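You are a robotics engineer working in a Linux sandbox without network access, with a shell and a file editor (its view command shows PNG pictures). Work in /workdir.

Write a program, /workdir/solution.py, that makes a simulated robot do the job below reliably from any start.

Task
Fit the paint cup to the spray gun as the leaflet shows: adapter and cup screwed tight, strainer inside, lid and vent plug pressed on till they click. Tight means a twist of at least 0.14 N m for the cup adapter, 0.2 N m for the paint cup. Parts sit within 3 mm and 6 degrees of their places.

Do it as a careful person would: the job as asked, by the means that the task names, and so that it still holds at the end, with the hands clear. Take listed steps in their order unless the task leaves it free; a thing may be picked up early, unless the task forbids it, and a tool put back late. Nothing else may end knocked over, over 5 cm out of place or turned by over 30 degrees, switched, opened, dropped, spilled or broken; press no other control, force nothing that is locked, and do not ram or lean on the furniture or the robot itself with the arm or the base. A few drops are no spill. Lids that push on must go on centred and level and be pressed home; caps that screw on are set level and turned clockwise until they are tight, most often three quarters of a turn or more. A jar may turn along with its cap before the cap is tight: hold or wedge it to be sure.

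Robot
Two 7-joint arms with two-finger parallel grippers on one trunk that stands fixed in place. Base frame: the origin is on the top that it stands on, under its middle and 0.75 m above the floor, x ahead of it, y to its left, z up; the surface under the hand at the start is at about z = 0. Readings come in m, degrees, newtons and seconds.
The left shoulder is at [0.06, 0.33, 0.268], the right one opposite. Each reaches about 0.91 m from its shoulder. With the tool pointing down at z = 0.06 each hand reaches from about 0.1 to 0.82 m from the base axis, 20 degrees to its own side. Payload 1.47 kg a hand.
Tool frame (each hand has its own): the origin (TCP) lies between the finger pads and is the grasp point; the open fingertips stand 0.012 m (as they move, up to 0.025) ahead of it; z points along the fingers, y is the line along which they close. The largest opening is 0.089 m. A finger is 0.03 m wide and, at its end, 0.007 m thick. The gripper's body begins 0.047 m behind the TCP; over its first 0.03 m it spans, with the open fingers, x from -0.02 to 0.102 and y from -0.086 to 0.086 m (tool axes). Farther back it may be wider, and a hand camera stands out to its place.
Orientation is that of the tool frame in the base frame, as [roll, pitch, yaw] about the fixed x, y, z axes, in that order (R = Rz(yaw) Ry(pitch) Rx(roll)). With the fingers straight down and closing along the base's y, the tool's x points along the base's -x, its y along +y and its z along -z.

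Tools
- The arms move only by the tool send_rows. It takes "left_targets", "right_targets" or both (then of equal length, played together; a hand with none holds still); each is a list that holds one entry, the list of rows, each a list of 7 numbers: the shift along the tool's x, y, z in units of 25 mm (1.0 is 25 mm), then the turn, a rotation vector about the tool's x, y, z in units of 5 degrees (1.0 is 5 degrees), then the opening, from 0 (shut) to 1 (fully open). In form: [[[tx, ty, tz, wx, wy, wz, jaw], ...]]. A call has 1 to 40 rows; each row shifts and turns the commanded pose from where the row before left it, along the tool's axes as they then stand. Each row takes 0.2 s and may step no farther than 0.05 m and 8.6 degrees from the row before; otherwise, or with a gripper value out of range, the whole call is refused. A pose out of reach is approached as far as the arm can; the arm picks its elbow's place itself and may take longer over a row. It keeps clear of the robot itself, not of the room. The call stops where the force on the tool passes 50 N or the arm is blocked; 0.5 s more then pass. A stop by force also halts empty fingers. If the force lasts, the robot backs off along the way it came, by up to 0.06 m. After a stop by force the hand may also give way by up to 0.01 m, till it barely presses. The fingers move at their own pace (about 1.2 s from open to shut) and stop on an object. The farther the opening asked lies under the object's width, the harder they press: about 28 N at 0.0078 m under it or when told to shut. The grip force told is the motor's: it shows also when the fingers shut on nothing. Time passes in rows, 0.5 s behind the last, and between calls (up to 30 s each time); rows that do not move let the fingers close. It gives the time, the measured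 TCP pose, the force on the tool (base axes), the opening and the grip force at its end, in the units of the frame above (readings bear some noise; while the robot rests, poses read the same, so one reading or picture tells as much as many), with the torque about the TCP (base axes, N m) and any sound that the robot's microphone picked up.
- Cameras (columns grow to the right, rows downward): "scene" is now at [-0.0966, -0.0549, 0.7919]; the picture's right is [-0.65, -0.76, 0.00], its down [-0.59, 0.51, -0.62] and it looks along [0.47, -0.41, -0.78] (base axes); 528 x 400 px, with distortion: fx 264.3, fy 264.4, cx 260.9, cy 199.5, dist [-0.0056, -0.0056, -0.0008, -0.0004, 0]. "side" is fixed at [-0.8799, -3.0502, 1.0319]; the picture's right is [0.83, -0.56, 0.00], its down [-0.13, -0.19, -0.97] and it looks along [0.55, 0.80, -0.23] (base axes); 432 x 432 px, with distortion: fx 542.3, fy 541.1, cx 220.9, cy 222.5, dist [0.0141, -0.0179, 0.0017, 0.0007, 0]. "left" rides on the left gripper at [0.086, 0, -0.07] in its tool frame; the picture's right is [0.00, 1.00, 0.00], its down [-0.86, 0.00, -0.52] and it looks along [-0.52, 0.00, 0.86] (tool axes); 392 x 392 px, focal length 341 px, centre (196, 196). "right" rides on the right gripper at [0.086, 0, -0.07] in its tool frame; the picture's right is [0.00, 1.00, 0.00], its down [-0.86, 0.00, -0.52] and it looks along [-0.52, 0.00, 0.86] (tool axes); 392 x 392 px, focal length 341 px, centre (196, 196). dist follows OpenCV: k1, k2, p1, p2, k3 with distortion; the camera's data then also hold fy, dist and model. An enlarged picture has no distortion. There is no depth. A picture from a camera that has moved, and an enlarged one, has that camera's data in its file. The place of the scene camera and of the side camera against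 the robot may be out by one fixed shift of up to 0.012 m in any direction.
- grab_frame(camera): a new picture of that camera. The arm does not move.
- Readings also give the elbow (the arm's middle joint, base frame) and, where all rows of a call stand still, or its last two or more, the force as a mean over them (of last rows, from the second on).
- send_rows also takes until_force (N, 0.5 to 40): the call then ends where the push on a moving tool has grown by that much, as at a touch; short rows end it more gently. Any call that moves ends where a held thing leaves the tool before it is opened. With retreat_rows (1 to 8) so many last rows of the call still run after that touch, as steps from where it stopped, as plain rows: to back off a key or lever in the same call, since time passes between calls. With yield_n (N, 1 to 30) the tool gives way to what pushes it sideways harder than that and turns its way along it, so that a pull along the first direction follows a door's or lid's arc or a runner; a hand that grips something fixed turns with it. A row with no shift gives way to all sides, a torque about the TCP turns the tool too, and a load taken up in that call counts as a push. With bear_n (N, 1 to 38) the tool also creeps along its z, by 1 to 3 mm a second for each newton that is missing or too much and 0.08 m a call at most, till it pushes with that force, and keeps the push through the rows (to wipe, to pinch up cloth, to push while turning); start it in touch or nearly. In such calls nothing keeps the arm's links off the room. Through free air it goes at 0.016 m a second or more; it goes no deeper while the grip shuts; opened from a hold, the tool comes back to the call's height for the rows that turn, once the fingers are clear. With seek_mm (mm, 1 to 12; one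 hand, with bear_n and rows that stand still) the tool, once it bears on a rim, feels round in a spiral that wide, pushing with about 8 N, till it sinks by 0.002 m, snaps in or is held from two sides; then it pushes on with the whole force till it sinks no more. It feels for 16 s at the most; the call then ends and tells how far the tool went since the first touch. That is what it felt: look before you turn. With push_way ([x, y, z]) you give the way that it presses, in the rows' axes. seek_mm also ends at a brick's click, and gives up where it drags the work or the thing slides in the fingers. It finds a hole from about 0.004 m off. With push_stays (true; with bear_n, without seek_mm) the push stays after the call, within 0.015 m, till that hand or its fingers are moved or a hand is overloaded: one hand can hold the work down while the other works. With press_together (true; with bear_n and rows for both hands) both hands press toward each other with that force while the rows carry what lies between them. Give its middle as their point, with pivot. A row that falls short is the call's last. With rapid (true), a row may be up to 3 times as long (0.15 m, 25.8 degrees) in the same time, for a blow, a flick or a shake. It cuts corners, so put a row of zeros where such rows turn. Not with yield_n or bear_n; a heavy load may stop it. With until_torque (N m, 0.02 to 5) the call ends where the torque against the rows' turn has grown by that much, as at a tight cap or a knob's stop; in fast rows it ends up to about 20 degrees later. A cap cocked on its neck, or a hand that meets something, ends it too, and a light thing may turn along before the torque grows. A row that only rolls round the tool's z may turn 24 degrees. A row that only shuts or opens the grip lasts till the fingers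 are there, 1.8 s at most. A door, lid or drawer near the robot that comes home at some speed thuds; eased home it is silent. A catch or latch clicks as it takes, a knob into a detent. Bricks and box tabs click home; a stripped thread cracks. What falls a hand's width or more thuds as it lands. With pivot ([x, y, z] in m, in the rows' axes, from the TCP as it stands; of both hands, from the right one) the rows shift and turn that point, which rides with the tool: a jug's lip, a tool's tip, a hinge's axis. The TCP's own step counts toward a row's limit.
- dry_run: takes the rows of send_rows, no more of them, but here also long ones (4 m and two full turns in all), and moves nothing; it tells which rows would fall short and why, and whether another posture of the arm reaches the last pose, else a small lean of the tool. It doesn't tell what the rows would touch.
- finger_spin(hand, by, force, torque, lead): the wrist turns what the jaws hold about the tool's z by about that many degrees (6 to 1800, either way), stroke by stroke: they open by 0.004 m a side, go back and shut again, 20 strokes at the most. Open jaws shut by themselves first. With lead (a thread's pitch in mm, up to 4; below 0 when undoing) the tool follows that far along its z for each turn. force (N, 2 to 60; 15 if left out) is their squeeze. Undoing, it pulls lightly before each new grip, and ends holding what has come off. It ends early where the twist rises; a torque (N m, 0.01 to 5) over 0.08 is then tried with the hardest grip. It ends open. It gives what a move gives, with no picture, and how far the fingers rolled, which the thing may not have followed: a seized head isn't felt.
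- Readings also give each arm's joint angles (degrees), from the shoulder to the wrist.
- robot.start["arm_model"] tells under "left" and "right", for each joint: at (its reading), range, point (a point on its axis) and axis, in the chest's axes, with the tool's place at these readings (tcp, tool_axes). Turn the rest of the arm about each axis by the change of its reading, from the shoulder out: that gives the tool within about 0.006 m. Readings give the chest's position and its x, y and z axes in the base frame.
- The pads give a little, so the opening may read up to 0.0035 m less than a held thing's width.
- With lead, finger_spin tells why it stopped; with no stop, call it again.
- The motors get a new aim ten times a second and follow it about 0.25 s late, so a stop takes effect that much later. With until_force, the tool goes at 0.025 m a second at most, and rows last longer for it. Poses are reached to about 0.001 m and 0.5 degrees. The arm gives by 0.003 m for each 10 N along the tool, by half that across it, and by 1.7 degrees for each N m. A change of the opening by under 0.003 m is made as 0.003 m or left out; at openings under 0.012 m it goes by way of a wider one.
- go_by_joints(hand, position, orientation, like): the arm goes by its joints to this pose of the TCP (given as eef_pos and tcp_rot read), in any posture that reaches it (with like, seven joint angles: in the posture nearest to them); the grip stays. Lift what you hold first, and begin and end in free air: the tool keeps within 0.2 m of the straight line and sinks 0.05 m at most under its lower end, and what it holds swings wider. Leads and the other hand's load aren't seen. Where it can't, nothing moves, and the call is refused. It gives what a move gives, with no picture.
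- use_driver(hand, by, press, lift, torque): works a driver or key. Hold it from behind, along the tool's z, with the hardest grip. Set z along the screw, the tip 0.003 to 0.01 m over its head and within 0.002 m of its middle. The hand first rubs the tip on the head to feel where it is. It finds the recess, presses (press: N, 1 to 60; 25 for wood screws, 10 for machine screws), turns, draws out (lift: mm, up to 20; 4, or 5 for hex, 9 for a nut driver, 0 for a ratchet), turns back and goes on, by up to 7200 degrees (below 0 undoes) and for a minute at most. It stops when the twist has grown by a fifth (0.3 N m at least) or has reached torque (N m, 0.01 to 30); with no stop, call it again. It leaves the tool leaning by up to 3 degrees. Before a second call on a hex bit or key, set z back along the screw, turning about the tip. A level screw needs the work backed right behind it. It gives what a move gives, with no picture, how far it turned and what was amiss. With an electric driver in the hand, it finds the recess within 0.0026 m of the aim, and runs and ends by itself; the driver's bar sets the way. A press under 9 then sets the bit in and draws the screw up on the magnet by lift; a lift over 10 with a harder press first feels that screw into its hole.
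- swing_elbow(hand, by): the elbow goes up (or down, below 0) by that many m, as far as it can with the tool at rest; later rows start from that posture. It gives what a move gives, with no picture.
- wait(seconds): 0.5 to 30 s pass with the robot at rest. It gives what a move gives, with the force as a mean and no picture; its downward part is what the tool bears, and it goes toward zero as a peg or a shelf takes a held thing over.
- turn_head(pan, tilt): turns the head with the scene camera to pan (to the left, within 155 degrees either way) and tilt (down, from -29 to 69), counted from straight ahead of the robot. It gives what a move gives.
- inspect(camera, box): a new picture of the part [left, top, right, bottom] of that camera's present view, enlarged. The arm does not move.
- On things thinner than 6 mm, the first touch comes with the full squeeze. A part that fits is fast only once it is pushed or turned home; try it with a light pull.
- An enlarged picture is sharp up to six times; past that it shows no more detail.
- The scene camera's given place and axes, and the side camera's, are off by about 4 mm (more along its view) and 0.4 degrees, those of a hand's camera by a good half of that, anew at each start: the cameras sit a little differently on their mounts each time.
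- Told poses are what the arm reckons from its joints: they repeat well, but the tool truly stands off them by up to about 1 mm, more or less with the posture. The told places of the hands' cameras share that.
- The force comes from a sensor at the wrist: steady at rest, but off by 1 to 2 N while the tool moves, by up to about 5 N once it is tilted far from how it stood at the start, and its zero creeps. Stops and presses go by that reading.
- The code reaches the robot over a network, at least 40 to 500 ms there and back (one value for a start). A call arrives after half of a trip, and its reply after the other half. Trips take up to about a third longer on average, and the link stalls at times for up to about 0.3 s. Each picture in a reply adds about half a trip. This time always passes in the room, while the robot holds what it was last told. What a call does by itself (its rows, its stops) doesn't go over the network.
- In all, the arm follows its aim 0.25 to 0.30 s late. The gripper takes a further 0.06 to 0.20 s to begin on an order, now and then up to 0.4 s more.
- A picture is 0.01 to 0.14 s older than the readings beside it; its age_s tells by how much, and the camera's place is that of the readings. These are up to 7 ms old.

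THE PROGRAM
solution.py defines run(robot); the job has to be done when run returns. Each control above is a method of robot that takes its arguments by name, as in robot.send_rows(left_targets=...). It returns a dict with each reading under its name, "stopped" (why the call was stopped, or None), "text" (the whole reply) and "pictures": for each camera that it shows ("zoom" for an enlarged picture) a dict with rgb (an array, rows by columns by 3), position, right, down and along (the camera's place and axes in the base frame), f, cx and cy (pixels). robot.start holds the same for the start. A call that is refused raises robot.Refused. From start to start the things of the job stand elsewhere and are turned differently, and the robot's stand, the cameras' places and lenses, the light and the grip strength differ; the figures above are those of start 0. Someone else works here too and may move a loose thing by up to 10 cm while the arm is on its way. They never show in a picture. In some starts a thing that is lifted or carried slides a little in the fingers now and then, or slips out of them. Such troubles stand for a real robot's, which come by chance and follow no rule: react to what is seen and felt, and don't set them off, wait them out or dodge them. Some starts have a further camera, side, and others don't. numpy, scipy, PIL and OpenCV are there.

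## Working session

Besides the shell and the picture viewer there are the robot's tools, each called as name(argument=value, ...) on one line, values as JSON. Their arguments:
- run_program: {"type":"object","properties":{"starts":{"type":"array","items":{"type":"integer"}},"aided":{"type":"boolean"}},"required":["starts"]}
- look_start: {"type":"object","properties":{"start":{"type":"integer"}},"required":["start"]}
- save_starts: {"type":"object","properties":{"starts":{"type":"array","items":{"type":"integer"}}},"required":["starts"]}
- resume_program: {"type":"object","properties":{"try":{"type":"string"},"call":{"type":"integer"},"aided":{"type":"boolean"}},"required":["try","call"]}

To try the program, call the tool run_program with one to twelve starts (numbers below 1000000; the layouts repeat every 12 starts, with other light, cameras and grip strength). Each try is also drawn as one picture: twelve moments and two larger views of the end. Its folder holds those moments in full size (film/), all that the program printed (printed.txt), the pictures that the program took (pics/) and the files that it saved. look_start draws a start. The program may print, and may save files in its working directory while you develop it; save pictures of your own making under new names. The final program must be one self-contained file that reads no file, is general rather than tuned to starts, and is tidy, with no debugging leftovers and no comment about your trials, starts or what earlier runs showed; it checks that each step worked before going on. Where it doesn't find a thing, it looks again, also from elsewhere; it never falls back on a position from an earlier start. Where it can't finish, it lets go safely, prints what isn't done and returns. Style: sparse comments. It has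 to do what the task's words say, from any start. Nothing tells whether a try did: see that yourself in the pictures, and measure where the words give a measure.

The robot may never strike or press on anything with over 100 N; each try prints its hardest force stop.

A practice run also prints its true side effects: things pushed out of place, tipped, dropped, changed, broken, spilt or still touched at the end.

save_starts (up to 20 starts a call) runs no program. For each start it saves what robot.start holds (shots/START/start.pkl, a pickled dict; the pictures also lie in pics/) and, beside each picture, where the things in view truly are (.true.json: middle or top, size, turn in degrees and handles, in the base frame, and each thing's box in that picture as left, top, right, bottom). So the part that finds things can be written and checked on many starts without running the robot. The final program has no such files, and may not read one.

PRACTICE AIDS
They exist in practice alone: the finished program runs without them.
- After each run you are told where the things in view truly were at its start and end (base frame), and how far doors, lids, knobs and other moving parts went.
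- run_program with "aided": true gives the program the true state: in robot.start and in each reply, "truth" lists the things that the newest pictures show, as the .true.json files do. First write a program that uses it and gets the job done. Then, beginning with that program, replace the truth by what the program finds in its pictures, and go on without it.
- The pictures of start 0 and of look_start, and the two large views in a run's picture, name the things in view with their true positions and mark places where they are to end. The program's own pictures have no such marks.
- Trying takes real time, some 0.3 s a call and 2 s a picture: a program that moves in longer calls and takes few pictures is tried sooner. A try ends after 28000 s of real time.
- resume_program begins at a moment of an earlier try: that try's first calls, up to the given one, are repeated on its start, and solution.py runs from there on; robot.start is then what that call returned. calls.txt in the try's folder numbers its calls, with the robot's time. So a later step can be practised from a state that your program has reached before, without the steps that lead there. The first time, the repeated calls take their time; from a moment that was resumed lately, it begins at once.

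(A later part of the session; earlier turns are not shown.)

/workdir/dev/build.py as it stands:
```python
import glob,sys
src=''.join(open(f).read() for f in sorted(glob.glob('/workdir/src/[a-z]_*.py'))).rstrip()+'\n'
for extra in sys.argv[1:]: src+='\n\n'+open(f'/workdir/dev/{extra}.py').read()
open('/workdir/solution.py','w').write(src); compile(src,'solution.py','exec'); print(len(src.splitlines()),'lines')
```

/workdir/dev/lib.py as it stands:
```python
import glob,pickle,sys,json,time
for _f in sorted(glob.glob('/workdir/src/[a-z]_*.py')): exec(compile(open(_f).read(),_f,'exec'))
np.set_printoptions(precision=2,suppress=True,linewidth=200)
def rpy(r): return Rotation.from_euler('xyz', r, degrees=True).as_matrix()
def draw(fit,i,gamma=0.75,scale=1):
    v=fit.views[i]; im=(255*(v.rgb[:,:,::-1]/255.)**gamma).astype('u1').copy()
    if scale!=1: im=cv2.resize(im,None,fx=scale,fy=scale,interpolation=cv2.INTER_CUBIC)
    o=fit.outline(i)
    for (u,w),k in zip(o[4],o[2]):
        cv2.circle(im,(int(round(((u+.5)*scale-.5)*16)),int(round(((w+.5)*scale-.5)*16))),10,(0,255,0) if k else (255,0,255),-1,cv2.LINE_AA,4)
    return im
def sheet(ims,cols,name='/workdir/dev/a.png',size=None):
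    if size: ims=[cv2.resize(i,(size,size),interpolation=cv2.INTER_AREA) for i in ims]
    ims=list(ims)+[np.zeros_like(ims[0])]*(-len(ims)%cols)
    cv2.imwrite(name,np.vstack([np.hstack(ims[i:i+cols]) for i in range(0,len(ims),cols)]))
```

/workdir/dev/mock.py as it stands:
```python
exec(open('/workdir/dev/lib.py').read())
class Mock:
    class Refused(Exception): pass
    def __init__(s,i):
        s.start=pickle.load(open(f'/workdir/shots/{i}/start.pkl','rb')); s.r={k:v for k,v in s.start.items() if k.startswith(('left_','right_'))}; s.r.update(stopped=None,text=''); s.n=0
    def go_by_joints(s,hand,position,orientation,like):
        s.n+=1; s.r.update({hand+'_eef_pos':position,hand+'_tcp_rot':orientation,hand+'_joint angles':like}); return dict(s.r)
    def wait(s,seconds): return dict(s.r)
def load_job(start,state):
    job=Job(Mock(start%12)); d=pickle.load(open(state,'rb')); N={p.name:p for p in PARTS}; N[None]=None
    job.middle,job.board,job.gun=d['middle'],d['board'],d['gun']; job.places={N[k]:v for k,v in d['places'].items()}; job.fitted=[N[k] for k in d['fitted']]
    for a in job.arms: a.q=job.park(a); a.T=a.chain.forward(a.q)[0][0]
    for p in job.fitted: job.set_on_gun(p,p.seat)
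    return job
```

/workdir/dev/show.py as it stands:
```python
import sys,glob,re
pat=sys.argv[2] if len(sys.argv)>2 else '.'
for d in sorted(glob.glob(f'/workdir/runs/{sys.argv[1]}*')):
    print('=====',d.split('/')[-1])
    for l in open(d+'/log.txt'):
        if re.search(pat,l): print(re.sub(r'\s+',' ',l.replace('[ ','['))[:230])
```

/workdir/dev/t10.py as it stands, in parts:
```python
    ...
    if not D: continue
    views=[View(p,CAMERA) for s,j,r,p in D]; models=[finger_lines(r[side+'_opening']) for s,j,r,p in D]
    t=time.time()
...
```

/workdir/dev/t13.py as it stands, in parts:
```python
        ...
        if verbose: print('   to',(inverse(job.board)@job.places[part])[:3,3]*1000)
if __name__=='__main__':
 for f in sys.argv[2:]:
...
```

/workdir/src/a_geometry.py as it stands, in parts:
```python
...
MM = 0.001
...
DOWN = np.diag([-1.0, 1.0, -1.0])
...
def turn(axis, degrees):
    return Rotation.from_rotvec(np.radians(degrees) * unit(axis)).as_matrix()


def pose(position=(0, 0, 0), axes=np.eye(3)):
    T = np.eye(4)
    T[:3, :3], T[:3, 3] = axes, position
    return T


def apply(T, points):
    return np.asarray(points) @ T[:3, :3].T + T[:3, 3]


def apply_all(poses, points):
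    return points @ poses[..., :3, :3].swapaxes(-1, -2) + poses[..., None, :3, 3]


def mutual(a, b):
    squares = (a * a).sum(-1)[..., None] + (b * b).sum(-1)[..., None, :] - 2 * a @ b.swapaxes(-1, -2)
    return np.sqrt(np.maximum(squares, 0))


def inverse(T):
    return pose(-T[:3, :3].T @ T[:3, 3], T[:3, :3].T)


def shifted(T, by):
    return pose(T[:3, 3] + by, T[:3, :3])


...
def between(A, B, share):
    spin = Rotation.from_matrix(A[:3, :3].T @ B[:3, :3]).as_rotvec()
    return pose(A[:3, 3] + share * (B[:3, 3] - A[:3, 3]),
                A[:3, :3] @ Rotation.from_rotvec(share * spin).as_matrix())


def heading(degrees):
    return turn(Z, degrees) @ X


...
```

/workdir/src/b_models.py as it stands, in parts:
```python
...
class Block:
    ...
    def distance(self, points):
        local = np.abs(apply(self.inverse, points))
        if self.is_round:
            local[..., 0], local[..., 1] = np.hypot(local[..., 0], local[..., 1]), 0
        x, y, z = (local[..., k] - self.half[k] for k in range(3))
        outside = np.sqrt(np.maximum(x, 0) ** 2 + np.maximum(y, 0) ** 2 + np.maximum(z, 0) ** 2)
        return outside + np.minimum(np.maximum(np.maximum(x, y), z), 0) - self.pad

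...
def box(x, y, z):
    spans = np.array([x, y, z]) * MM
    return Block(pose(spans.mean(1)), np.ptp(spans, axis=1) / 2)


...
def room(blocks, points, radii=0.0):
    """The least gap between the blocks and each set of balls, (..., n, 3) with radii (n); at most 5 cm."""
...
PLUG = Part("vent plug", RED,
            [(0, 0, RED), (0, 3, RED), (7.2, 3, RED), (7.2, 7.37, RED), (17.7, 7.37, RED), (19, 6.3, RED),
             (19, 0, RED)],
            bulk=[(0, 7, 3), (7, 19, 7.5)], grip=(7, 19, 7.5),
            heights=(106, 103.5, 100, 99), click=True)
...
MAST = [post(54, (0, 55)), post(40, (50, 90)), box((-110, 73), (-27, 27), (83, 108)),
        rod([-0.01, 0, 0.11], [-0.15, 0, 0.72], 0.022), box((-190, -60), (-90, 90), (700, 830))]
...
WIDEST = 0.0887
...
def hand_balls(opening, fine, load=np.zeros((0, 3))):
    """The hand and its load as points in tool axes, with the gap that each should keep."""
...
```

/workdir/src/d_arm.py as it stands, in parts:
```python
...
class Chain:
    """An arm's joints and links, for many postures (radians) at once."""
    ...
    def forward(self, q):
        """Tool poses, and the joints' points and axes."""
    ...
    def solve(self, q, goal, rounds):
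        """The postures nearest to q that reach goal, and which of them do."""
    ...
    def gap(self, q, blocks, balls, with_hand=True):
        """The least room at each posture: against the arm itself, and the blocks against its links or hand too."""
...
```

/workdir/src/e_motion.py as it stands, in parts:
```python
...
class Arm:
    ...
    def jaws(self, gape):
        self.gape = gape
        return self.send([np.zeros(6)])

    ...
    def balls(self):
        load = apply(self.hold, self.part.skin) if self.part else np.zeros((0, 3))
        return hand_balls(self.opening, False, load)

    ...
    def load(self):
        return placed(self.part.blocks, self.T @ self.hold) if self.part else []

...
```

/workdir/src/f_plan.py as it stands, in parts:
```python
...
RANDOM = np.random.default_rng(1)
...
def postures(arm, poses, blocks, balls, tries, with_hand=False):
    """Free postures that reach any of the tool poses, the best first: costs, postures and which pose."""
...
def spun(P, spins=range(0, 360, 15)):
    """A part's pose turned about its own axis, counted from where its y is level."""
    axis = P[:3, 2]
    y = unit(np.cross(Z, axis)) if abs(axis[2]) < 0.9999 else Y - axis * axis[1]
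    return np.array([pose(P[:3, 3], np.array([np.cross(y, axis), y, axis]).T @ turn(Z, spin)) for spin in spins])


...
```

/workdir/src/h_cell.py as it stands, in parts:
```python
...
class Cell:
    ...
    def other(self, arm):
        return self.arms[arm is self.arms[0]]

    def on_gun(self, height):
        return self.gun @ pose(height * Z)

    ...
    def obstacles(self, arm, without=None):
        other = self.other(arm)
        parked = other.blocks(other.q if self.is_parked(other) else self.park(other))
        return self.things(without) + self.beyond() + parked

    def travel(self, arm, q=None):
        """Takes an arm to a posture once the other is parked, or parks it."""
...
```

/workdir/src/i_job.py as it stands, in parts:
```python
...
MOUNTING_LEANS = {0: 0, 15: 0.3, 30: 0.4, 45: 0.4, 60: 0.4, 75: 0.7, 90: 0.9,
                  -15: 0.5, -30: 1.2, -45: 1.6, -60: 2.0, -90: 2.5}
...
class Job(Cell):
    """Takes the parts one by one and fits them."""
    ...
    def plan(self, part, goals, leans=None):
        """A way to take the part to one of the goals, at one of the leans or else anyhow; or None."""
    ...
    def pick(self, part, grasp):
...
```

```bash
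cd /workdir && python dev/show.py 020 'left the tool|thud|slipped' | cut -c1-150; grep -n "grasp" runs/020_start0/log.txt | tail -1 | cut -c1-250; grep -n -- '^--- 4[23]' runs/020_start0/full.txt | cut -c1-210 | tail -22
```

```text
===== 020_start0
[435 798s] go_by_joints stopped: stopped (right hand): the held thing left the tool; the commanded pose is now the measured one 
[435 798s] go_by_joints heard thud 
[436 800s] follow TROUBLE the vent plug slipped out of the hand 
===== 020_start1
===== 020_start10
===== 020_start11
===== 020_start2
===== 020_start3
===== 020_start4
[417 885s] go_by_joints stopped: stopped (left hand): the held thing left the tool; the commanded pose is now the measured one 
[417 885s] go_by_joints heard thud 
[418 887s] follow TROUBLE the vent plug slipped out of the hand 
===== 020_start5
===== 020_start7
===== 020_start8
[154 225s] send_rows heard thud 
===== 020_start9
145:[400 753s] grasp 3.20 right (np.int64(15), np.int64(110)) hold [-6.16  0.   35.04] gape 29 pick 0.94 [ 175.45 -244.76   45.71] z[ 0.08 -0.25 -0.96] [ 50. -17.   9. 156. 169. -52. -44.] 3.8s
697:--- 42 go_by_joints {'hand': 'right', 'position': [0.2645701060806383, -0.13577491132411867, 0.17331159834548665], 'orientation': [154.05258174824752, -20.946035437359402, 9.806919120971399], 'like': [12.60
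718:--- 43 go_by_joints {'hand': 'right', 'position': [0.30478657342441634, -0.11799420360182922, 0.15772209773147178], 'orientation': [148.14775280739144, -27.176394482686366, 15.84194948032713], 'like': [-1.8
7949:--- 420 send_rows {'right_targets': (4, array([  4.73,  -0.04, -17.79,   0.  ,   0.  ,   0.  ]), 0.0)}
7971:--- 421 send_rows {'right_targets': (4, array([ 18.  ,   0.24, -67.65,   0.  ,   0.  ,   0.  ]), 0.0)}
7993:--- 422 wait {'seconds': 0.6}
8016:--- 423 inspect {'camera': 'right', 'box': [134, 209, 246, 321]}
8018:--- 424 go_by_joints {'hand': 'right', 'position': [0.14958863251325294, -0.20636215806871627, 0.12177894593785688], 'orientation': [-171.11204949300478, -9.20935870272079, -61.72846066895872], 'like': [64
8039:--- 425 go_by_joints {'hand': 'right', 'position': [0.11290801420606383, -0.17253590923355633, 0.11159330342875873], 'orientation': [-163.72953902734287, -1.8048217797299457, -52.20779789893733], 'like': [
8060:--- 426 go_by_joints {'hand': 'right', 'position': [0.06652806177732995, -0.14870847933721704, 0.1045704763712973], 'orientation': [-157.9556656068905, 6.8088224597478, -41.513437578189084], 'like': [94.09
8081:--- 427 go_by_joints {'hand': 'right', 'position': [0.1534793822905426, -0.07672791051440186, 0.14036920182273033], 'orientation': [-143.7632914300252, 0.12806992283407606, -28.6840072792318], 'like': [78.
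8102:--- 428 go_by_joints {'hand': 'right', 'position': [0.21919187433460258, -0.04864241335502009, 0.16990016143919967], 'orientation': [-137.31690749594014, -9.250776562927442, -20.897885630318807], 'like': [
8123:--- 429 go_by_joints {'hand': 'right', 'position': [0.2406871436093561, -0.04366043097510683, 0.1795650821363487], 'orientation': [-136.04923219847373, -12.873300739970087, -18.462510307001423], 'like': [6
8144:--- 430 go_by_joints {'hand': 'right', 'position': [0.25977535455012996, -0.04097867640662736, 0.18803594247867889], 'orientation': [-135.31164344072752, -16.275801217762623, -16.252411798339935], 'like': 
8165:--- 431 go_by_joints {'hand': 'right', 'position': [0.2766588160095236, -0.04001764933995486, 0.19538545693589315], 'orientation': [-134.99631756695968, -19.41252739397982, -14.20612711455163], 'like': [57
8186:--- 432 go_by_joints {'hand': 'right', 'position': [0.2915545444069132, -0.040321227419723465, 0.20171530356494444], 'orientation': [-135.01317137755504, -22.264724113982584, -12.282754060357398], 'like': 
8207:--- 433 go_by_joints {'hand': 'right', 'position': [0.3046771407058495, -0.04153371548823767, 0.20713841262870253], 'orientation': [-135.2872020024783, -24.831240845514763, -10.45699657855132], 'like': [52
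8228:--- 434 go_by_joints {'hand': 'right', 'position': [0.3743741825754786, -0.0660794161298892, 0.23200938756299877], 'orientation': [-142.6217062480953, -38.56630198907343, 3.4526334488381396], 'like': [38.5
8249:--- 435 go_by_joints {'hand': 'right', 'position': [0.4054901683351181, -0.09130612418176662, 0.2394710049271514], 'orientation': [-151.14233038878552, -43.68271251439531, 14.274030682691823], 'like': [31.
8272:--- 436 wait {'seconds': 1.5}
8295:--- 437 go_by_joints {'hand': 'right', 'position': [0.39442563255721963, -0.06886411493984049, 0.3096382369869823], 'orientation': [-160.1835855990607, -50.492158395793815, 41.814919711622146], 'like': [25
8316:--- 438 go_by_joints {'hand': 'right', 'position': [0.3648396068173211, -0.09724118661898074, 0.3482573199277776], 'orientation': [-177.12562382193389, -45.96410833722739, 71.9182739162063], 'like': [19.51
8337:--- 439 go_by_joints {'hand': 'right', 'position': [0.3262412539106448, -0.17163179323808025, 0.36200019391344157], 'orientation': [176.4520873077253, -31.494184202217408, 87.55371019425063], 'like': [13.6
```

```bash
cd /workdir && grep -v "^ " runs/020_start4/log.txt | tail -32 | cut -c1-220
```

```text
[410 788s] route TROUBLE no free way for the arm
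[410 792s] route TROUBLE no free way for the arm
[410 792s] face TROUBLE no free way for the arm
[410 796s] route TROUBLE no free way for the arm
[410 801s] route TROUBLE no free way for the arm
[410 805s] route TROUBLE no free way for the arm
[410 805s] face TROUBLE no free way for the arm
[410 810s] route TROUBLE no free way for the arm
[410 815s] route TROUBLE no free way for the arm
[410 819s] route TROUBLE no free way for the arm
[410 819s] face TROUBLE no free way for the arm
[410 827s] route TROUBLE no free way for the arm
[410 835s] route TROUBLE no free way for the arm
[410 841s] route TROUBLE no free way for the arm
[410 841s] face TROUBLE no free way for the arm
[410 846s] route TROUBLE no free way for the arm
[410 850s] route 6 3.9s
[416 884s] joint miss [-11.63  -0.19  11.31   0.29   0.52  -0.35  -0.55]
[417 885s] go_by_joints stopped: stopped (left hand): the held thing left the tool; the commanded pose is now the measured one
[417 885s] go_by_joints heard thud
[417 885s] joint miss [-6.55  1.92  6.06  0.61  1.28  2.83  2.21]
[418 887s] follow TROUBLE the vent plug slipped out of the hand
[430 899s] joint miss [ 7.57  0.01 -7.06  0.08 -0.26 -0.    0.32]
[431 900s] joint miss [ 13.31  -0.08 -13.52   0.01   0.09  -0.02  -0.28]
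[438 905s] board [ 267.19 -302.15    8.1 ] z[ 0. -0.  1.] 0.3s
[446 913s] board [ 266.88 -302.48    8.13] z[0. 0. 1.] 0.4s
[446 914s] gun (array([ 334.96, -274.36,  176.01]), array([-0.15, -0.99, -0.  ])) 1.0s
[446 914s] saved s446.pkl
[446 914s] Traceback (most recent call last):
KeyError: <<run_path>.Part object at 0x7f4571aee2c0>

[446 914s] end
```

```bash
cd /workdir && grep -v "^ " runs/020_start4/log.txt | grep -A28 -n "done fasten cup lid" | cut -c1-220; echo; grep -v "^ " runs/020_start2/log.txt | grep -A22 "done fasten cup lid" | cut -c1-220
```

```text
128:[369 713s] == done fasten cup lid
129-[369 713s] saved s369.pkl
130-[369 714s] grasp None 0.7s
131-[369 716s] grasp 3.93 left (np.int64(-90), np.int64(10)) hold [10.2   0.   22.48] gape 22 pick 0.69 [ 196.55 -307.7    37.54] z[-0.04 -0.17 -0.98] [ 59.  36.  24.  96. -14.  42.  74.] 1.7s
132-[377 726s] joint miss [-6.19  0.69  4.09  0.49  2.59 -1.05 -1.03]
133-[389 735s] calibrated left [-0.07 -1.97  0.68]
134-[391 741s] route 3 4.8s
135-[400 751s] fit 40 pick share 0.75 [0.75] [ 204.6  -315.36   15.4 ] z[-0.97  0.23  0.03] moved [-0.99 -1.52  0.29] [ 0.4   1.7  -0.11]
136-[400 751s]     centre [ 195.36 -313.18   15.69] tilt 88.3 truth [ 196. -313.   16.] 90
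137-[410 760s] fit 41 sight_load share 0.70 [0.7] [ 181.74 -299.94   67.95] z[-0.97  0.24  0.04] moved [-0.48  0.49  0.59] [-0.   -0.53  0.02]
138-[410 760s]     centre [ 172.52 -297.69   68.32] tilt 87.8 truth [ 173. -297.   69.] 90
139-[410 760s] == done pick vent plug
140-[410 762s] route TROUBLE no free way for the arm
141-[410 764s] route TROUBLE no free way for the arm
142-[410 768s] route TROUBLE no free way for the arm
143-[410 768s] lay TROUBLE no free way for the arm
144-[410 768s] fetch TROUBLE no free way for the arm
145-[410 772s] route TROUBLE no free way for the arm
146-[410 776s] route TROUBLE no free way for the arm
147-[410 780s] route TROUBLE no free way for the arm
148-[410 780s] face TROUBLE no free way for the arm
149-[410 784s] route TROUBLE no free way for the arm
150-[410 788s] route TROUBLE no free way for the arm
151-[410 792s] route TROUBLE no free way for the arm
152-[410 792s] face TROUBLE no free way for the arm
153-[410 796s] route TROUBLE no free way for the arm
154-[410 801s] route TROUBLE no free way for the arm
155-[410 805s] route TROUBLE no free way for the arm
156-[410 805s] face TROUBLE no free way for the arm

[336 698s] == done fasten cup lid
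[336 698s] saved s336.pkl
[336 699s] grasp 5.09 left (np.int64(90), np.int64(180)) hold [-24.2    0.    20.48] gape 29 pick 1.76 [ 209.28 -319.57   35.85] z[-0. -0. -1.] [ 60.  50.  27.  69. -23.  66. -30.] 1.0s
[357 721s] calibrated left [-0.49  1.84 -0.13]
[359 732s] route TROUBLE no free way for the arm
[359 741s] route TROUBLE no free way for the arm
[359 749s] route TROUBLE no free way for the arm
[359 749s] pick TROUBLE no free way for the arm
[359 749s] fetch TROUBLE no free way for the arm
[367 773s] joint miss [-6.5   0.73  2.49  0.48  2.65 -1.82 -3.24]
[368 774s] joint miss [-7.1   1.31  3.22  0.54  1.33 -2.8  -3.92]
[370 776s] board [ 277.8  -309.21    8.05] z[0. 0. 1.] 0.3s
[374 781s] joint miss [-7.53  1.55  3.81  0.69  2.06 -2.97 -3.17]
[375 782s] joint miss [-6.56  2.79  2.32  0.58  1.73 -3.54 -3.75]
[377 784s] board [ 278.08 -309.63    8.08] z[0. 0. 1.] 0.3s
[377 785s] gun (array([ 309.09, -283.97,  176.  ]), array([ 0.01, -1.  , -0.  ])) 1.0s
[392 806s] joint miss [ 8.83 -0.4  -8.68  0.33 -0.37 -0.37  0.58]
[394 808s] fit 40 id_plug share 0.70 [0.66 0.75] [ 220.28 -297.31   15.4 ] z[-0.47 -0.88 -0.  ] moved [ 1.    0.89 -0.01] [ 0.08 -0.04  2.1 ]
[394 808s]    colour [0.94] spot [ 215.58 -307.13   13.5 ] centre [ 215.84 -305.71   15.39] tilt 90.1 0.6s
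[394 808s] saved s394.pkl
[394 809s] grasp 5.08 left (np.int64(90), np.int64(180)) hold [-24.2    0.    20.48] gape 29 pick 1.73 [ 208.96 -318.7    35.88] z[-0. -0. -1.] [ 64.  49.  21.  70. -18.  64. -32.] 0.7s
[401 837s] route TROUBLE no free way for the arm
[401 850s] route TROUBLE no free way for the arm
```

```bash
cd /workdir && cat > dev/t20.py <<'E'
exec(open('/workdir/dev/mock.py').read())
job=load_job(2,'runs/020_start2/s336.pkl'); part=PLUG
g=job.plan(part,spun(job.on_gun(part.rest)),MOUNTING_LEANS); arm=g.pick.arm; arm.opening=g.gape
print(arm.side,np.degrees(g.pick.q),g.pick.length,g.pick.way)
blocks=job.obstacles(arm)
q=g.pick.q; T=arm.chain.forward(q)[0][0]
t=time.time()
for up in np.arange(0,.4,.03):
    q,ok=arm.chain.solve(q,shifted(T,up*Z),20)
    Tq,links=arm.chain.links(q); hand=apply_all(Tq,arm.balls()[0])
    gl=[room([b],links[:,1:],Chain.RADII[1:]+3*MM)[0] for b in blocks]; gh=[room([b],hand,arm.balls()[1])[0] for b in blocks]
    print(round(up,2),ok,arm.chain.gap(q,blocks,arm.balls())*1000,'link',round(min(gl)*1000),blocks[np.argmin(gl)].T[:3,3]*1000,'hand',round(min(gh)*1000),blocks[np.argmin(gh)].T[:3,3]*1000)
qs=q+RANDOM.normal(0,.3,(200,7)); t=time.time(); arm.chain.gap(qs,blocks,arm.balls()); print((time.time()-t)/200,len(blocks),len(arm.balls()[0]))
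qs=q+RANDOM.normal(0,.03,(5,7)); t=time.time(); arm.chain.gap(qs,blocks,arm.balls()); print((time.time()-t))
E
python dev/t20.py
```

```text
left [ 61.8   49.67  24.43  69.41 -20.35  65.04 -30.88] 0.06 [0. 0. 1.]
0.0 [ True] [13.98] link 33 [  79.92 -328.1   268.1 ] hand 14 [ 309.33 -302.81  149.  ]
0.03 [ True] [14.48] link 40 [  79.92 -328.1   268.1 ] hand 14 [ 309.87 -337.81  154.  ]
0.06 [ True] [14.52] link 50 [   0.    0. -250.] hand 15 [ 309.04 -283.81  272.75]
0.09 [ True] [14.61] link 50 [   0.    0. -250.] hand 15 [ 309.04 -283.81  272.75]
0.12 [ True] [8.46] link 50 [   0.    0. -250.] hand 8 [  79.92 -328.1   268.1 ]
0.15 [ True] [10.9] link 49 [ 155.88 -446.83  538.25] hand 11 [  79.92 -328.1   268.1 ]
0.18 [ True] [23.91] link 44 [ 155.88 -446.83  538.25] hand 24 [  79.92 -328.1   268.1 ]
0.21 [False] [17.18] link 49 [ 155.88 -446.83  538.25] hand 17 [  69.28 -432.71  415.56]
0.24 [False] [19.77] link 50 [   0.    0. -250.] hand 20 [  69.28 -432.71  415.56]
0.27 [False] [22.8] link 50 [   0.    0. -250.] hand 23 [  69.28 -432.71  415.56]
0.3 [False] [29.59] link 50 [   0.    0. -250.] hand 30 [  69.28 -432.71  415.56]
0.33 [False] [25.6] link 50 [   0.    0. -250.] hand 26 [ 155.88 -446.83  538.25]
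0.36 [False] [27.34] link 50 [   0.    0. -250.] hand 27 [ 155.88 -446.83  538.25]
0.39 [False] [34.05] link 50 [   0.    0. -250.] hand 34 [ 155.88 -446.83  538.25]
0.0005037546157836914 70 320
0.0041806697845458984
```

```bash
cd /workdir && grep -v "^ " runs/020_start7/log.txt | grep -E "grasp|TROUBLE|stopped|REFUSED" | cut -c1-220; echo; grep -v "^ " runs/020_start9/log.txt | grep -E "grasp|TROUBLE|stopped|REFUSED" | cut -c1-220 | head -20
```

```text
[71 99s] grasp None 0.2s
[71 99s] grasp None 0.3s
[96 164s] route TROUBLE no free way for the arm
[115 191s] reach TROUBLE the left hand stopped 15 mm short (None)
[117 193s] pick TROUBLE the left hand stopped 15 mm short (None)
[117 193s] fetch TROUBLE the left hand stopped 15 mm short (None)
[117 200s] route TROUBLE no free way for the arm
[148 251s] grasp None 0.2s
[148 251s] grasp None 0.3s
[154 282s] route TROUBLE no free way for the arm
[154 292s] route TROUBLE no free way for the arm
[169 324s] reach TROUBLE the left hand stopped 14 mm short (None)
[171 326s] pick TROUBLE the left hand stopped 14 mm short (None)
[171 326s] fetch TROUBLE the left hand stopped 14 mm short (None)
[201 368s] grasp None 0.2s
[201 368s] grasp None 0.3s
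[220 399s] reach TROUBLE the right hand stopped 5 mm short (None)
[222 401s] pick TROUBLE the right hand stopped 5 mm short (None)
[222 401s] fetch TROUBLE the right hand stopped 5 mm short (None)
[252 433s] grasp None 0.2s
[252 433s] grasp None 0.4s
[257 460s] route TROUBLE no free way for the arm
[276 491s] reach TROUBLE the left hand stopped 12 mm short (None)
[278 493s] pick TROUBLE the left hand stopped 12 mm short (None)
[278 493s] fetch TROUBLE the left hand stopped 12 mm short (None)
[278 497s] route TROUBLE no free way for the arm
[310 535s] grasp None 0.2s
[310 535s] grasp None 0.3s
[341 579s] reach TROUBLE the right hand stopped 13 mm short (None)
[343 580s] pick TROUBLE the right hand stopped 13 mm short (None)
[343 580s] fetch TROUBLE the right hand stopped 13 mm short (None)
[376 614s] grasp None 0.2s
[376 615s] grasp None 0.3s
[398 652s] reach TROUBLE the left hand stopped 12 mm short (None)
[400 654s] pick TROUBLE the left hand stopped 12 mm short (None)
[400 654s] fetch TROUBLE the left hand stopped 12 mm short (None)
[400 654s] mount TROUBLE the left hand stopped 12 mm short (None)

[97 157s] grasp 6.18 right (np.int64(-30), np.int64(350)) hold [-6.    0.   30.25] gape 32 pick 1.35 [ 188.33 -309.66   40.21] z[ 0.27  0.83 -0.49] [  -3.   28.  -76.  158. -141.  -88.   -2.] 1.9s
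[98 167s] route TROUBLE no free way for the arm
[98 175s] route TROUBLE no free way for the arm
[115 215s] reach TROUBLE the right hand stopped 60 mm short (None)
[116 216s] pick TROUBLE the right hand stopped 60 mm short (None)
[116 216s] fetch TROUBLE the right hand stopped 60 mm short (None)
[155 265s] grasp 5.63 right (np.int64(-30), np.int64(350)) hold [-6.    0.   30.25] gape 32 pick 1.15 [ 188.07 -309.55   40.26] z[ 0.27  0.83 -0.49] [ -13.   18.  -63.  157. -144.  -82.    7.] 2.1s
[156 277s] route TROUBLE no free way for the arm
[156 289s] route TROUBLE no free way for the arm
[156 305s] route TROUBLE no free way for the arm
[156 305s] pick TROUBLE no free way for the arm
[156 305s] fetch TROUBLE no free way for the arm
[185 360s] grasp 5.41 right (np.int64(60), np.int64(170)) hold [-8.26  0.   30.39] gape 32 pick 1.70 [ 188.85 -308.97   42.16] z[ 0.06  0.52 -0.85] [  80.   11. -145.  153. -157.  -66. -146.] 1.9s
[207 390s] reach TROUBLE the right hand stopped 54 mm short (None)
[208 391s] pick TROUBLE the right hand stopped 54 mm short (None)
[208 391s] fetch TROUBLE the right hand stopped 54 mm short (None)
[245 427s] grasp 5.03 right (np.int64(90), np.int64(180)) hold [-24.4    0.    16.39] gape 32 pick 2.83 [ 184.28 -310.15   36.74] z[ 0.  0. -1.] [ 47. -40. -21. 160. 164. -59. -28.] 1.6s
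[257 439s] REFUSED go_by_joints it found no way there; nothing moved [ 47. -40. -21. 160. 164. -59. -28.]
[258 440s] REFUSED go_by_joints it found no way there; nothing moved [ 47. -40. -21. 160. 164. -59. -28.]
[259 441s] REFUSED go_by_joints it found no way there; nothing moved [ 47. -40. -21. 160. 164. -59. -28.]
```

```bash
cd /workdir && grep -E "rescue" runs/020_start7/log.txt | cut -c1-220; awk '/^--- 11[2-5] /,/^--- 116 /' runs/020_start7/full.txt | grep -E "^---|left_joint|left_eef|short|reach|limit|note" | cut -c1-260;  awk '/^--- 11[2-5] /,/^--- 116 /' runs/020_start9/full.txt | grep -vE "^(left|chest|head|time|right_(ft|torq|open|grasp|elbow|tcp))"| cut -c1-300 | tail -22; python - <<'E'
import pickle
s=pickle.load(open('/workdir/shots/0/start.pkl','rb')); print(s['arm_model']['left']['range'])
E
```

```text
[71 112s] rescue (np.float64(1.67), 'left', (np.float64(-1.348640505439358), np.float64(-77.31125486637002)), np.float64(0.041), '[ 188.42 -275.84   38.32] z[ 0.   -0.02 -1.  ]') 7.5s
[148 258s] rescue (np.float64(1.55), 'left', (np.float64(-0.4350627548347692), np.float64(100.55325659401818)), np.float64(0.04), '[ 187.23 -272.03   38.06] z[-0.    0.01 -1.  ]') 7.0s
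[201 375s] rescue (np.float64(1.54), 'right', (np.float64(-0.001928753748698886), np.float64(89.36472451209285)), np.float64(0.039), '[ 187.63 -276.12   38.53] z[-0.03  0.   -1.  ]') 6.2s
[252 441s] rescue (np.float64(2.05), 'left', (np.float64(1.6549294837926012), np.float64(99.24666998687266)), np.float64(0.04), '[ 188.02 -273.16   38.58] z[ 0.   -0.03 -1.  ]') 6.4s
[310 543s] rescue (np.float64(1.87), 'right', (np.float64(0.1528045179770231), np.float64(-76.79760270719942)), np.float64(0.041), '[ 188.58 -274.79   37.98] z[-0.01  0.   -1.  ]') 8.0s
[376 624s] rescue (np.float64(2.24), 'left', (np.float64(0.06373920465756709), np.float64(-78.82683578177387)), np.float64(0.041), '[ 188.84 -276.26   38.48] z[-0.03 -0.   -1.  ]') 8.5s
--- 112 send_rows {'left_targets': (1, array([-0.34,  0.81,  0.01,  0.07,  0.3 , -0.3 ]), 0.462), 'until_force': 6}
left_eef_pos: [0.1884, -0.273, 0.0529]
left_joint angles: [37.5, 55.8, 56.0, 88.9, -51.4, 62.0, -150.2]
--- 113 send_rows {'left_targets': (4, array([-1.75, -0.49, 14.55, -0.22, -0.11,  0.3 ]), 0.462), 'until_force': 4}
left_eef_pos: [0.1884, -0.273, 0.0529]
left_joint angles: [37.5, 55.7, 56.0, 88.9, -51.5, 62.0, -150.2]
left hand out of reach, approached as far as the arm can: row 1 (row 1: the arm would meet the robot's body; short by 0.003 m and 0.0 degrees)
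--- 114 send_rows {'left_targets': (4, array([-1.75, -0.5 , 14.55, -0.12, -0.11,  0.2 ]), 0.462), 'until_force': 4}
left_eef_pos: [0.1884, -0.273, 0.0529]
left_joint angles: [37.5, 55.7, 56.0, 88.9, -51.5, 62.0, -150.2]
left hand out of reach, approached as far as the arm can: row 1 (row 1: the arm would meet the robot's body; short by 0.004 m and 0.0 degrees)
--- 115 send_rows {'left_targets': (4, array([-1.75, -0.5 , 14.55, -0.12, -0.11,  0.2 ]), 0.462), 'until_force': 4}
left_eef_pos: [0.1884, -0.273, 0.0529]
left_joint angles: [37.5, 55.7, 56.0, 88.9, -51.5, 62.0, -150.2]
left hand out of reach, approached as far as the arm can: row 1 (row 1: the arm would meet the robot's body; short by 0.004 m and 0.0 degrees)
--- 116 send_rows {'left_targets': (1, array([ 0.69,  1.16, -5.2 ,  0.  ,  0.  ,  0.  ]), 0.462)}
--- 112 go_by_joints {'hand': 'right', 'position': [0.20136402753618177, -0.3438148428412002, 0.1856912170861047], 'orientation': [-160.57459993187214, -58.52505098364542, 49.58083426760122], 'like': [-2.8012383409555888, 27.564210274757098, -75.50954274917414, 157.97319611673018, -141.1784377833646
right_eef_pos: [0.2009, -0.3441, 0.1859]
right_joint angles: [-4.5, 25.2, -73.4, 157.6, -141.8, -86.3, 0.0]
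--- 113 send_rows {'right_targets': (6, array([-80.37,   0.54,  67.92,  -0.05,  -0.04,  -0.2 ]), 0.359), 'until_force': 8}
right_eef_pos: [0.1976, -0.3336, 0.1423]
right_joint angles: [-50.9, 19.5, -25.3, 157.1, -144.8, -69.4, 7.2]
right hand out of reach, approached as far as the arm can: row 3 (row 3: the arm would meet the robot's body; short by 0.008 m and 0.0 degrees)
right joints allow a turn about the tool's z of: [130.0, 0.0]
--- 114 send_rows {'right_targets': (4, array([-46.26,  -0.1 ,  38.63,   0.08,  -0.1 ,  -0.06]), 0.359), 'until_force': 8}
right_eef_pos: [0.1976, -0.3336, 0.1423]
right_joint angles: [-50.9, 19.5, -25.3, 157.1, -144.8, -69.4, 7.2]
right hand out of reach, approached as far as the arm can: row 1 (row 1: the arm would meet the robot's body; short by 0.015 m and 0.0 degrees)
right joints allow a turn about the tool's z of: [130.0, 0.0]
--- 115 send_rows {'right_targets': (4, array([-46.26,  -0.1 ,  38.63,   0.08,  -0.1 ,  -0.06]), 0.359), 'until_force': 8}
right_eef_pos: [0.1976, -0.3336, 0.1423]
right_joint angles: [-50.9, 19.5, -25.3, 157.1, -144.8, -69.4, 7.2]
right hand out of reach, approached as far as the arm can: row 1 (row 1: the arm would meet the robot's body; short by 0.015 m and 0.0 degrees)
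right joints allow a turn about the tool's z of: [130.0, 0.0]
--- 116 send_rows {'right_targets': (3, array([ 34.32,   0.  , -28.69,   0.  ,   0.  ,   0.  ]), 0.359)}
[[-175.0, 175.0], [-116.0, 118.0], [-175.0, 175.0], [-3.0, 181.0], [-175.0, 175.0], [-95.0, 178.0], [-175.0, 175.0]]
```

View /workdir/runs/020_start9/film.png

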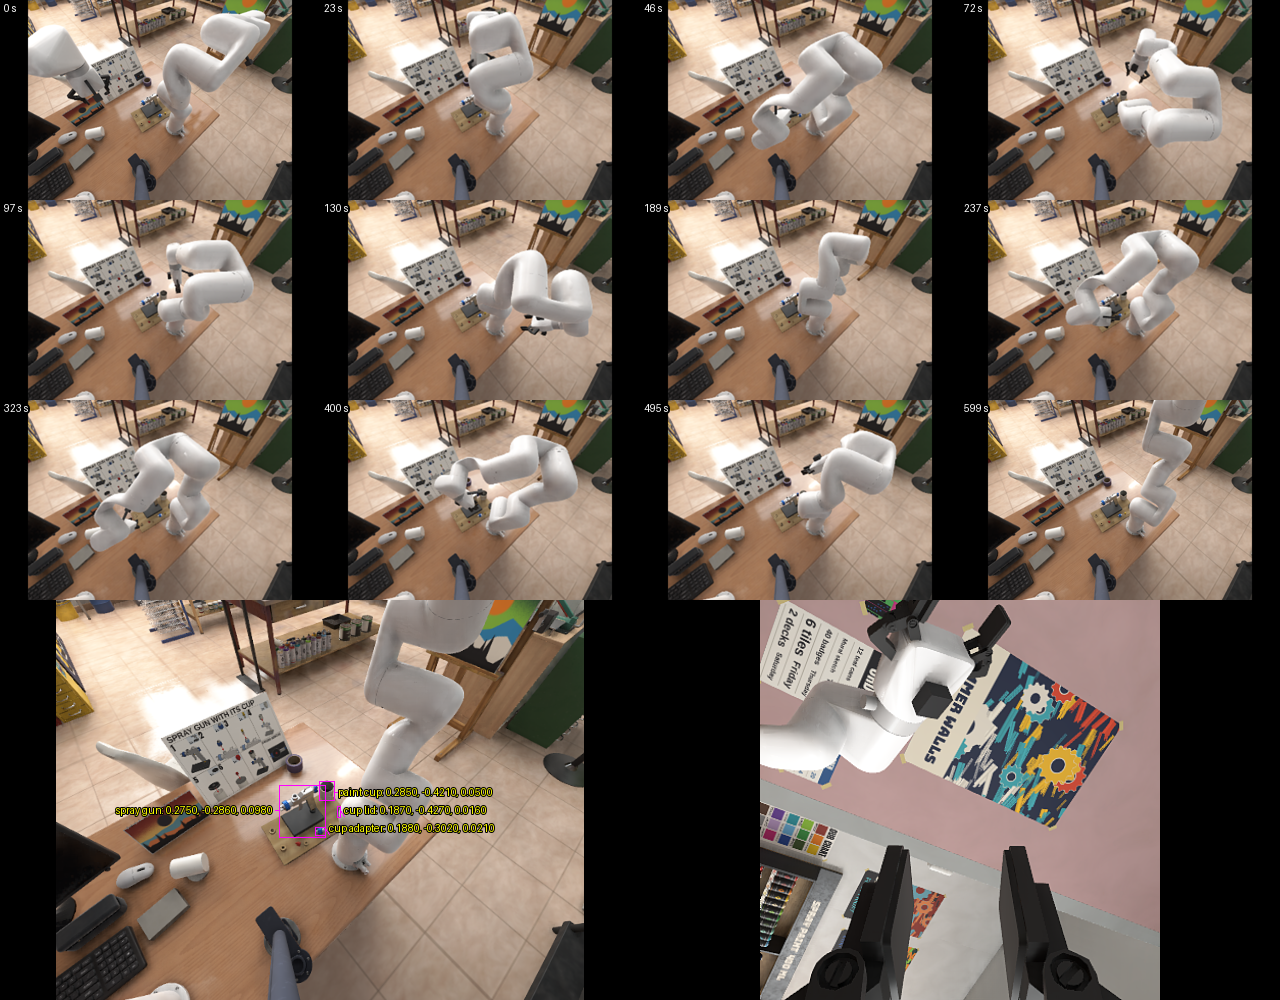

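```bash
cd /workdir && cat > dev/t21.py <<'E'
exec(open('/workdir/dev/mock.py').read())
import re
def records(pat,runs):
    for f in sorted(glob.glob(f'/workdir/runs/{runs}*/full.txt')):
        last=None
        for blk in open(f).read().split('--- ')[1:]:
            m=re.search(pat,blk)
            if not m: continue
            g=lambda k:np.array(eval(re.search(k+r': (.*)',blk).group(1)))
            try: r=dict(run=f.split('/')[-2],call=int(blk.split()[0]),side='left' if "'left" in blk.split('\n')[0] else 'right',q={s:np.radians(g(s+'_joint angles')) for s in('left','right')},op={s:float(g(s+'_opening')) for s in('left','right')},why=m.group(0),head=blk.split('\n')[0])
            except Exception: continue
            key=np.round(r['q'][r['side']],1).tolist()
            if key!=last: yield r
            last=key
job=Job(Mock(0)); A={a.side:a for a in job.arms}
def report(r):
    a=A[r['side']]; o=job.other(a); q=r['q'][a.side]; T,L=a.chain.links(q); To,Lo=o.chain.links(r['q'][o.side]); pts=apply(T[0],hand_balls(r['op'][a.side],True)[0]); L=L[0]; Lo=Lo[0]; R=Chain.RADII
    out=[]
    def m(tag,D): i=np.unravel_index(D.argmin(),D.shape); out.append((round(D.min()*1000),tag,i))
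    m('hand-own',mutual(pts,L[:12])-R[:12]); m('hand-other',mutual(pts,Lo)-R); m('link-own',mutual(L[11:],L[:5])-R[11:,None]-R[:5]); m('link-other',mutual(L,Lo)-R[:,None]-R)
    for tag,bl in (('ownstand',a.chain.stand),('otherstand',o.chain.stand),('mast',MAST)):
        m('hand-'+tag,np.array([b.distance(pts) for b in bl]).T); m('link-'+tag,np.array([b.distance(L[6:])-R[6:] for b in bl]).T)
    out.sort(); print(r['run'],r['call'],a.side,np.degrees(q).round(),[(d,t,(hand_balls(r['op'][a.side],True)[0][i[0]]*1000).round().tolist() if t.startswith('hand') else int(i[0]),int(i[1])) for d,t,i in out[:3]])
if __name__=='__main__':
    for r in records(r"would meet the robot's body|forearm on some",sys.argv[1]): report(r)
E
python dev/t21.py 0 | cut -c1-230; grep -h "out of reach" runs/0[12]*/full.txt | sed 's/.*(row [0-9]*: //; s/;.*//' | sort | uniq -c
```

```text
020_start10 424 right [101. -21.   2. 173. -12.  63.  -0.] [(21, 'hand-ownstand', [-16.0, -44.0, 17.0], 0), (37, 'hand-mast', [113.0, 8.0, -100.0], 0), (46, 'link-mast', 9, 3)]
020_start10 426 right [164. -52. -76. 169. -51.  88.  35.] [(20, 'hand-ownstand', [-16.0, -44.0, 17.0], 0), (37, 'hand-mast', [113.0, 8.0, -100.0], 0), (39, 'link-own', 1, 0)]
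020_start10 632 left [  82.   17.    7.  130.   -4.   32. -117.] [(21, 'link-mast', 6, 3), (37, 'hand-mast', [113.0, 17.0, -64.0], 1), (82, 'hand-otherstand', [-8.0, -67.0, -43.0], 0)]
020_start10 745 left [ 80.  18.   8. 128.  -2.  34.  60.] [(30, 'link-mast', 6, 3), (58, 'hand-mast', [-8.0, -67.0, -43.0], 2), (78, 'link-other', 15, 0)]
020_start7 113 left [  38.   56.   56.   89.  -52.   62. -150.] [(22, 'hand-otherstand', [-8.0, -72.0, -47.0], 0), (29, 'link-other', 15, 0), (39, 'hand-other', [-13.0, -37.0, -170.0], 0)]
020_start7 167 left [83. 40. -6. 91.  5. 50. -4.] [(23, 'hand-otherstand', [8.0, 72.0, -47.0], 0), (27, 'link-other', 15, 0), (39, 'hand-other', [13.0, 37.0, -170.0], 0)]
020_start7 218 right [ 80. -16. -46. 166. 157. -28. -33.] [(30, 'hand-ownstand', [8.0, 71.0, -47.0], 0), (33, 'link-own', 4, 0), (48, 'hand-own', [20.0, 34.0, -170.0], 0)]
020_start7 274 left [ 87.  39. -11.  93.   9.  47.  -8.] [(24, 'hand-otherstand', [8.0, 72.0, -47.0], 0), (29, 'link-other', 15, 0), (41, 'hand-other', [13.0, 37.0, -170.0], 0)]
020_start7 339 right [ 124.   36. -122.  171. -131.  -42.   32.] [(21, 'hand-ownstand', [-8.0, -72.0, -48.0], 0), (29, 'link-own', 4, 0), (39, 'hand-own', [-7.0, -38.0, -170.0], 0)]
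020_start7 396 left [  40.   54.   51.   88.  -45.   61. -155.] [(22, 'hand-otherstand', [-8.0, -72.0, -47.0], 0), (32, 'link-other', 15, 0), (42, 'hand-other', [-7.0, -38.0, -170.0], 0)]
020_start9 113 right [ -51.   20.  -25.  157. -145.  -69.    7.] [(16, 'hand-ownstand', [-8.0, -69.0, -44.0], 0), (47, 'hand-own', [103.0, -17.0, -64.0], 1), (87, 'link-own', 5, 0)]
020_start9 205 right [  74.    8. -137.  158. -154.  -58. -148.] [(16, 'hand-ownstand', [8.0, 69.0, -44.0], 0), (30, 'hand-own', [-11.0, 49.0, -108.0], 0), (58, 'link-own', 5, 0)]
     26 the arm would meet the robot's body
```

```bash
cd /workdir && cat > dev/x7.py <<'E'
def run(robot):
    job=Job(robot); job.middle=np.array([.27,-.29,.008]); job.beyond=lambda:[box((-900,900),(-900,900),(0,-5))]
    R,L=job.arms; out=[]; job.board=pose(job.middle); job.gun=pose([.27,-.29,.176])
    job.travel(L); job.travel(R)
    def rows(T0,poses,jaw):
        r=[]
        for T in poses:
            S=inverse(T0)@T; r.append([*(S[:3,3]/.025).tolist(),*(Rotation.from_matrix(S[:3,:3]).as_rotvec(degrees=True)/5).tolist(),jaw]); T0=T
        return r
    for arm,col,bear in ((L,L,-10),(R,L,-25)):
        c=col.chain.shoulder*[1,1,0]
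        for yaw in range(0,360,45):
            Rm=turn(Z,bear+yaw)@DOWN; T0=pose(c+.27*heading(bear)+.22*Z,Rm)
            cost,q,_=postures(arm,T0[None],job.obstacles(arm),arm.balls(),60,True)
            if not len(q): continue
            try: job.travel(arm,q[0])
            except Trouble as e: print(e); continue
            for gape in (.02,.06):
                arm.jaws(gape)
                for z in (.03,.09,.16):
                  for tilt in (0,35):
                    Rt=turn(np.cross(Z,heading(bear)),tilt)@Rm
                    A=pose(c+.27*heading(bear)+z*Z,Rt); B=pose(c+.05*heading(bear)+z*Z,Rt)
                    path=[A]+[between(A,B,k/30) for k in range(1,31)]
                    r=robot.dry_run(**{arm.side+'_targets':[rows(arm.T,path,gape/WIDEST)]})
                    out.append(dict(side=arm.side,yaw=yaw,gape=arm.opening,z=z,tilt=tilt,path=path,q=arm.q,qo=job.other(arm).q,c=c,text=r['text']))
        job.travel(arm)
    pickle.dump(out,open('out.pkl','wb'))
import pickle
E
python dev/build.py x7
```

```text
1858 lines
```

run_program(starts=[0], aided=true)

```text
start 0: the program ran to its end; ended at 192 s after 281 calls; force stops 0; side effects: none; picture: runs/021_start0/film.png
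truly, at the start (base frame, m): spray gun middle [0.27, -0.294, 0.098], turned -93.0 degrees; paint strainer middle [0.34, -0.196, 0.017], turned -16.0 degrees; cup adapter middle [0.192, -0.206, 0.021], turned 1.0 degrees; paint cup middle [0.289, -0.428, 0.05], turned -93.0 degrees; cup lid middle [0.211, -0.429, 0.016], turned 168.0 degrees; vent plug middle [0.176, -0.248, 0.02], turned -93.0 degrees; purple tape roll middle [0.511, -0.432, 0.023], turned 90.0 degrees; desk calendar middle [0.565, 0.095, 0.064], turned 94.0 degrees; webcam middle [0.351, 0.108, 0.044], turned 90.0 degrees; spray gun board middle [0.239, -0.302, 0.015], turned -93.0 degrees; spray gun leaflet middle [0.648, -0.25, 0.133], turned -90.0 degrees; computer monitor power button middle [0.491, 0.303, 0.084], slid to -0.0 (shut 0.0, open 0.004); computer mouse middle [0.465, 0.27, 0.019], turned 170.0 degrees
truly, at the end (base frame, m): spray gun middle [0.27, -0.294, 0.098], turned -93.0 degrees; paint strainer middle [0.34, -0.196, 0.017], turned -16.0 degrees; cup adapter middle [0.192, -0.206, 0.021], turned 1.0 degrees; paint cup middle [0.289, -0.428, 0.05], turned -93.0 degrees; cup lid middle [0.211, -0.429, 0.016], turned 168.0 degrees; vent plug middle [0.176, -0.248, 0.02], turned -93.0 degrees
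truly, parts that move: computer monitor power button slides from 0 (shut) to 4 (open) mm: -0 at the start, -0 to -0 on the way, -0 at the end
```

```bash
cd /workdir && python - <<'E'
import pickle
o=pickle.load(open('runs/021_start0/out.pkl','rb')); print(len(o))
for k in (0,3,100): print(o[k]['text'][:900],'\n')
E
```

```text
192
left hand would fall short: row 14, 15, 16, 17, 18, 19, 20, 21, 22, 23, 24, 25, 26, 27, 28, 29, 30, 31 (row 14: the arm would meet the robot's body; short by 0.006 m and 0.0 degrees; no clear posture reaches the last pose from here) 

left hand would fall short: row 24, 25, 26, 27, 28, 29, 30, 31 (row 24: the arm would meet the robot's body; short by 0.01 m and 0.0 degrees; no clear posture reaches the last pose from here) 

right hand would fall short: row 14, 15, 16, 17, 18, 19, 20, 21, 22, 23, 24, 25, 26, 27, 28, 29, 30, 31 (row 14: the arm would meet the other arm; short by 0.008 m and 0.0 degrees; no clear posture reaches the last pose from here) 
```

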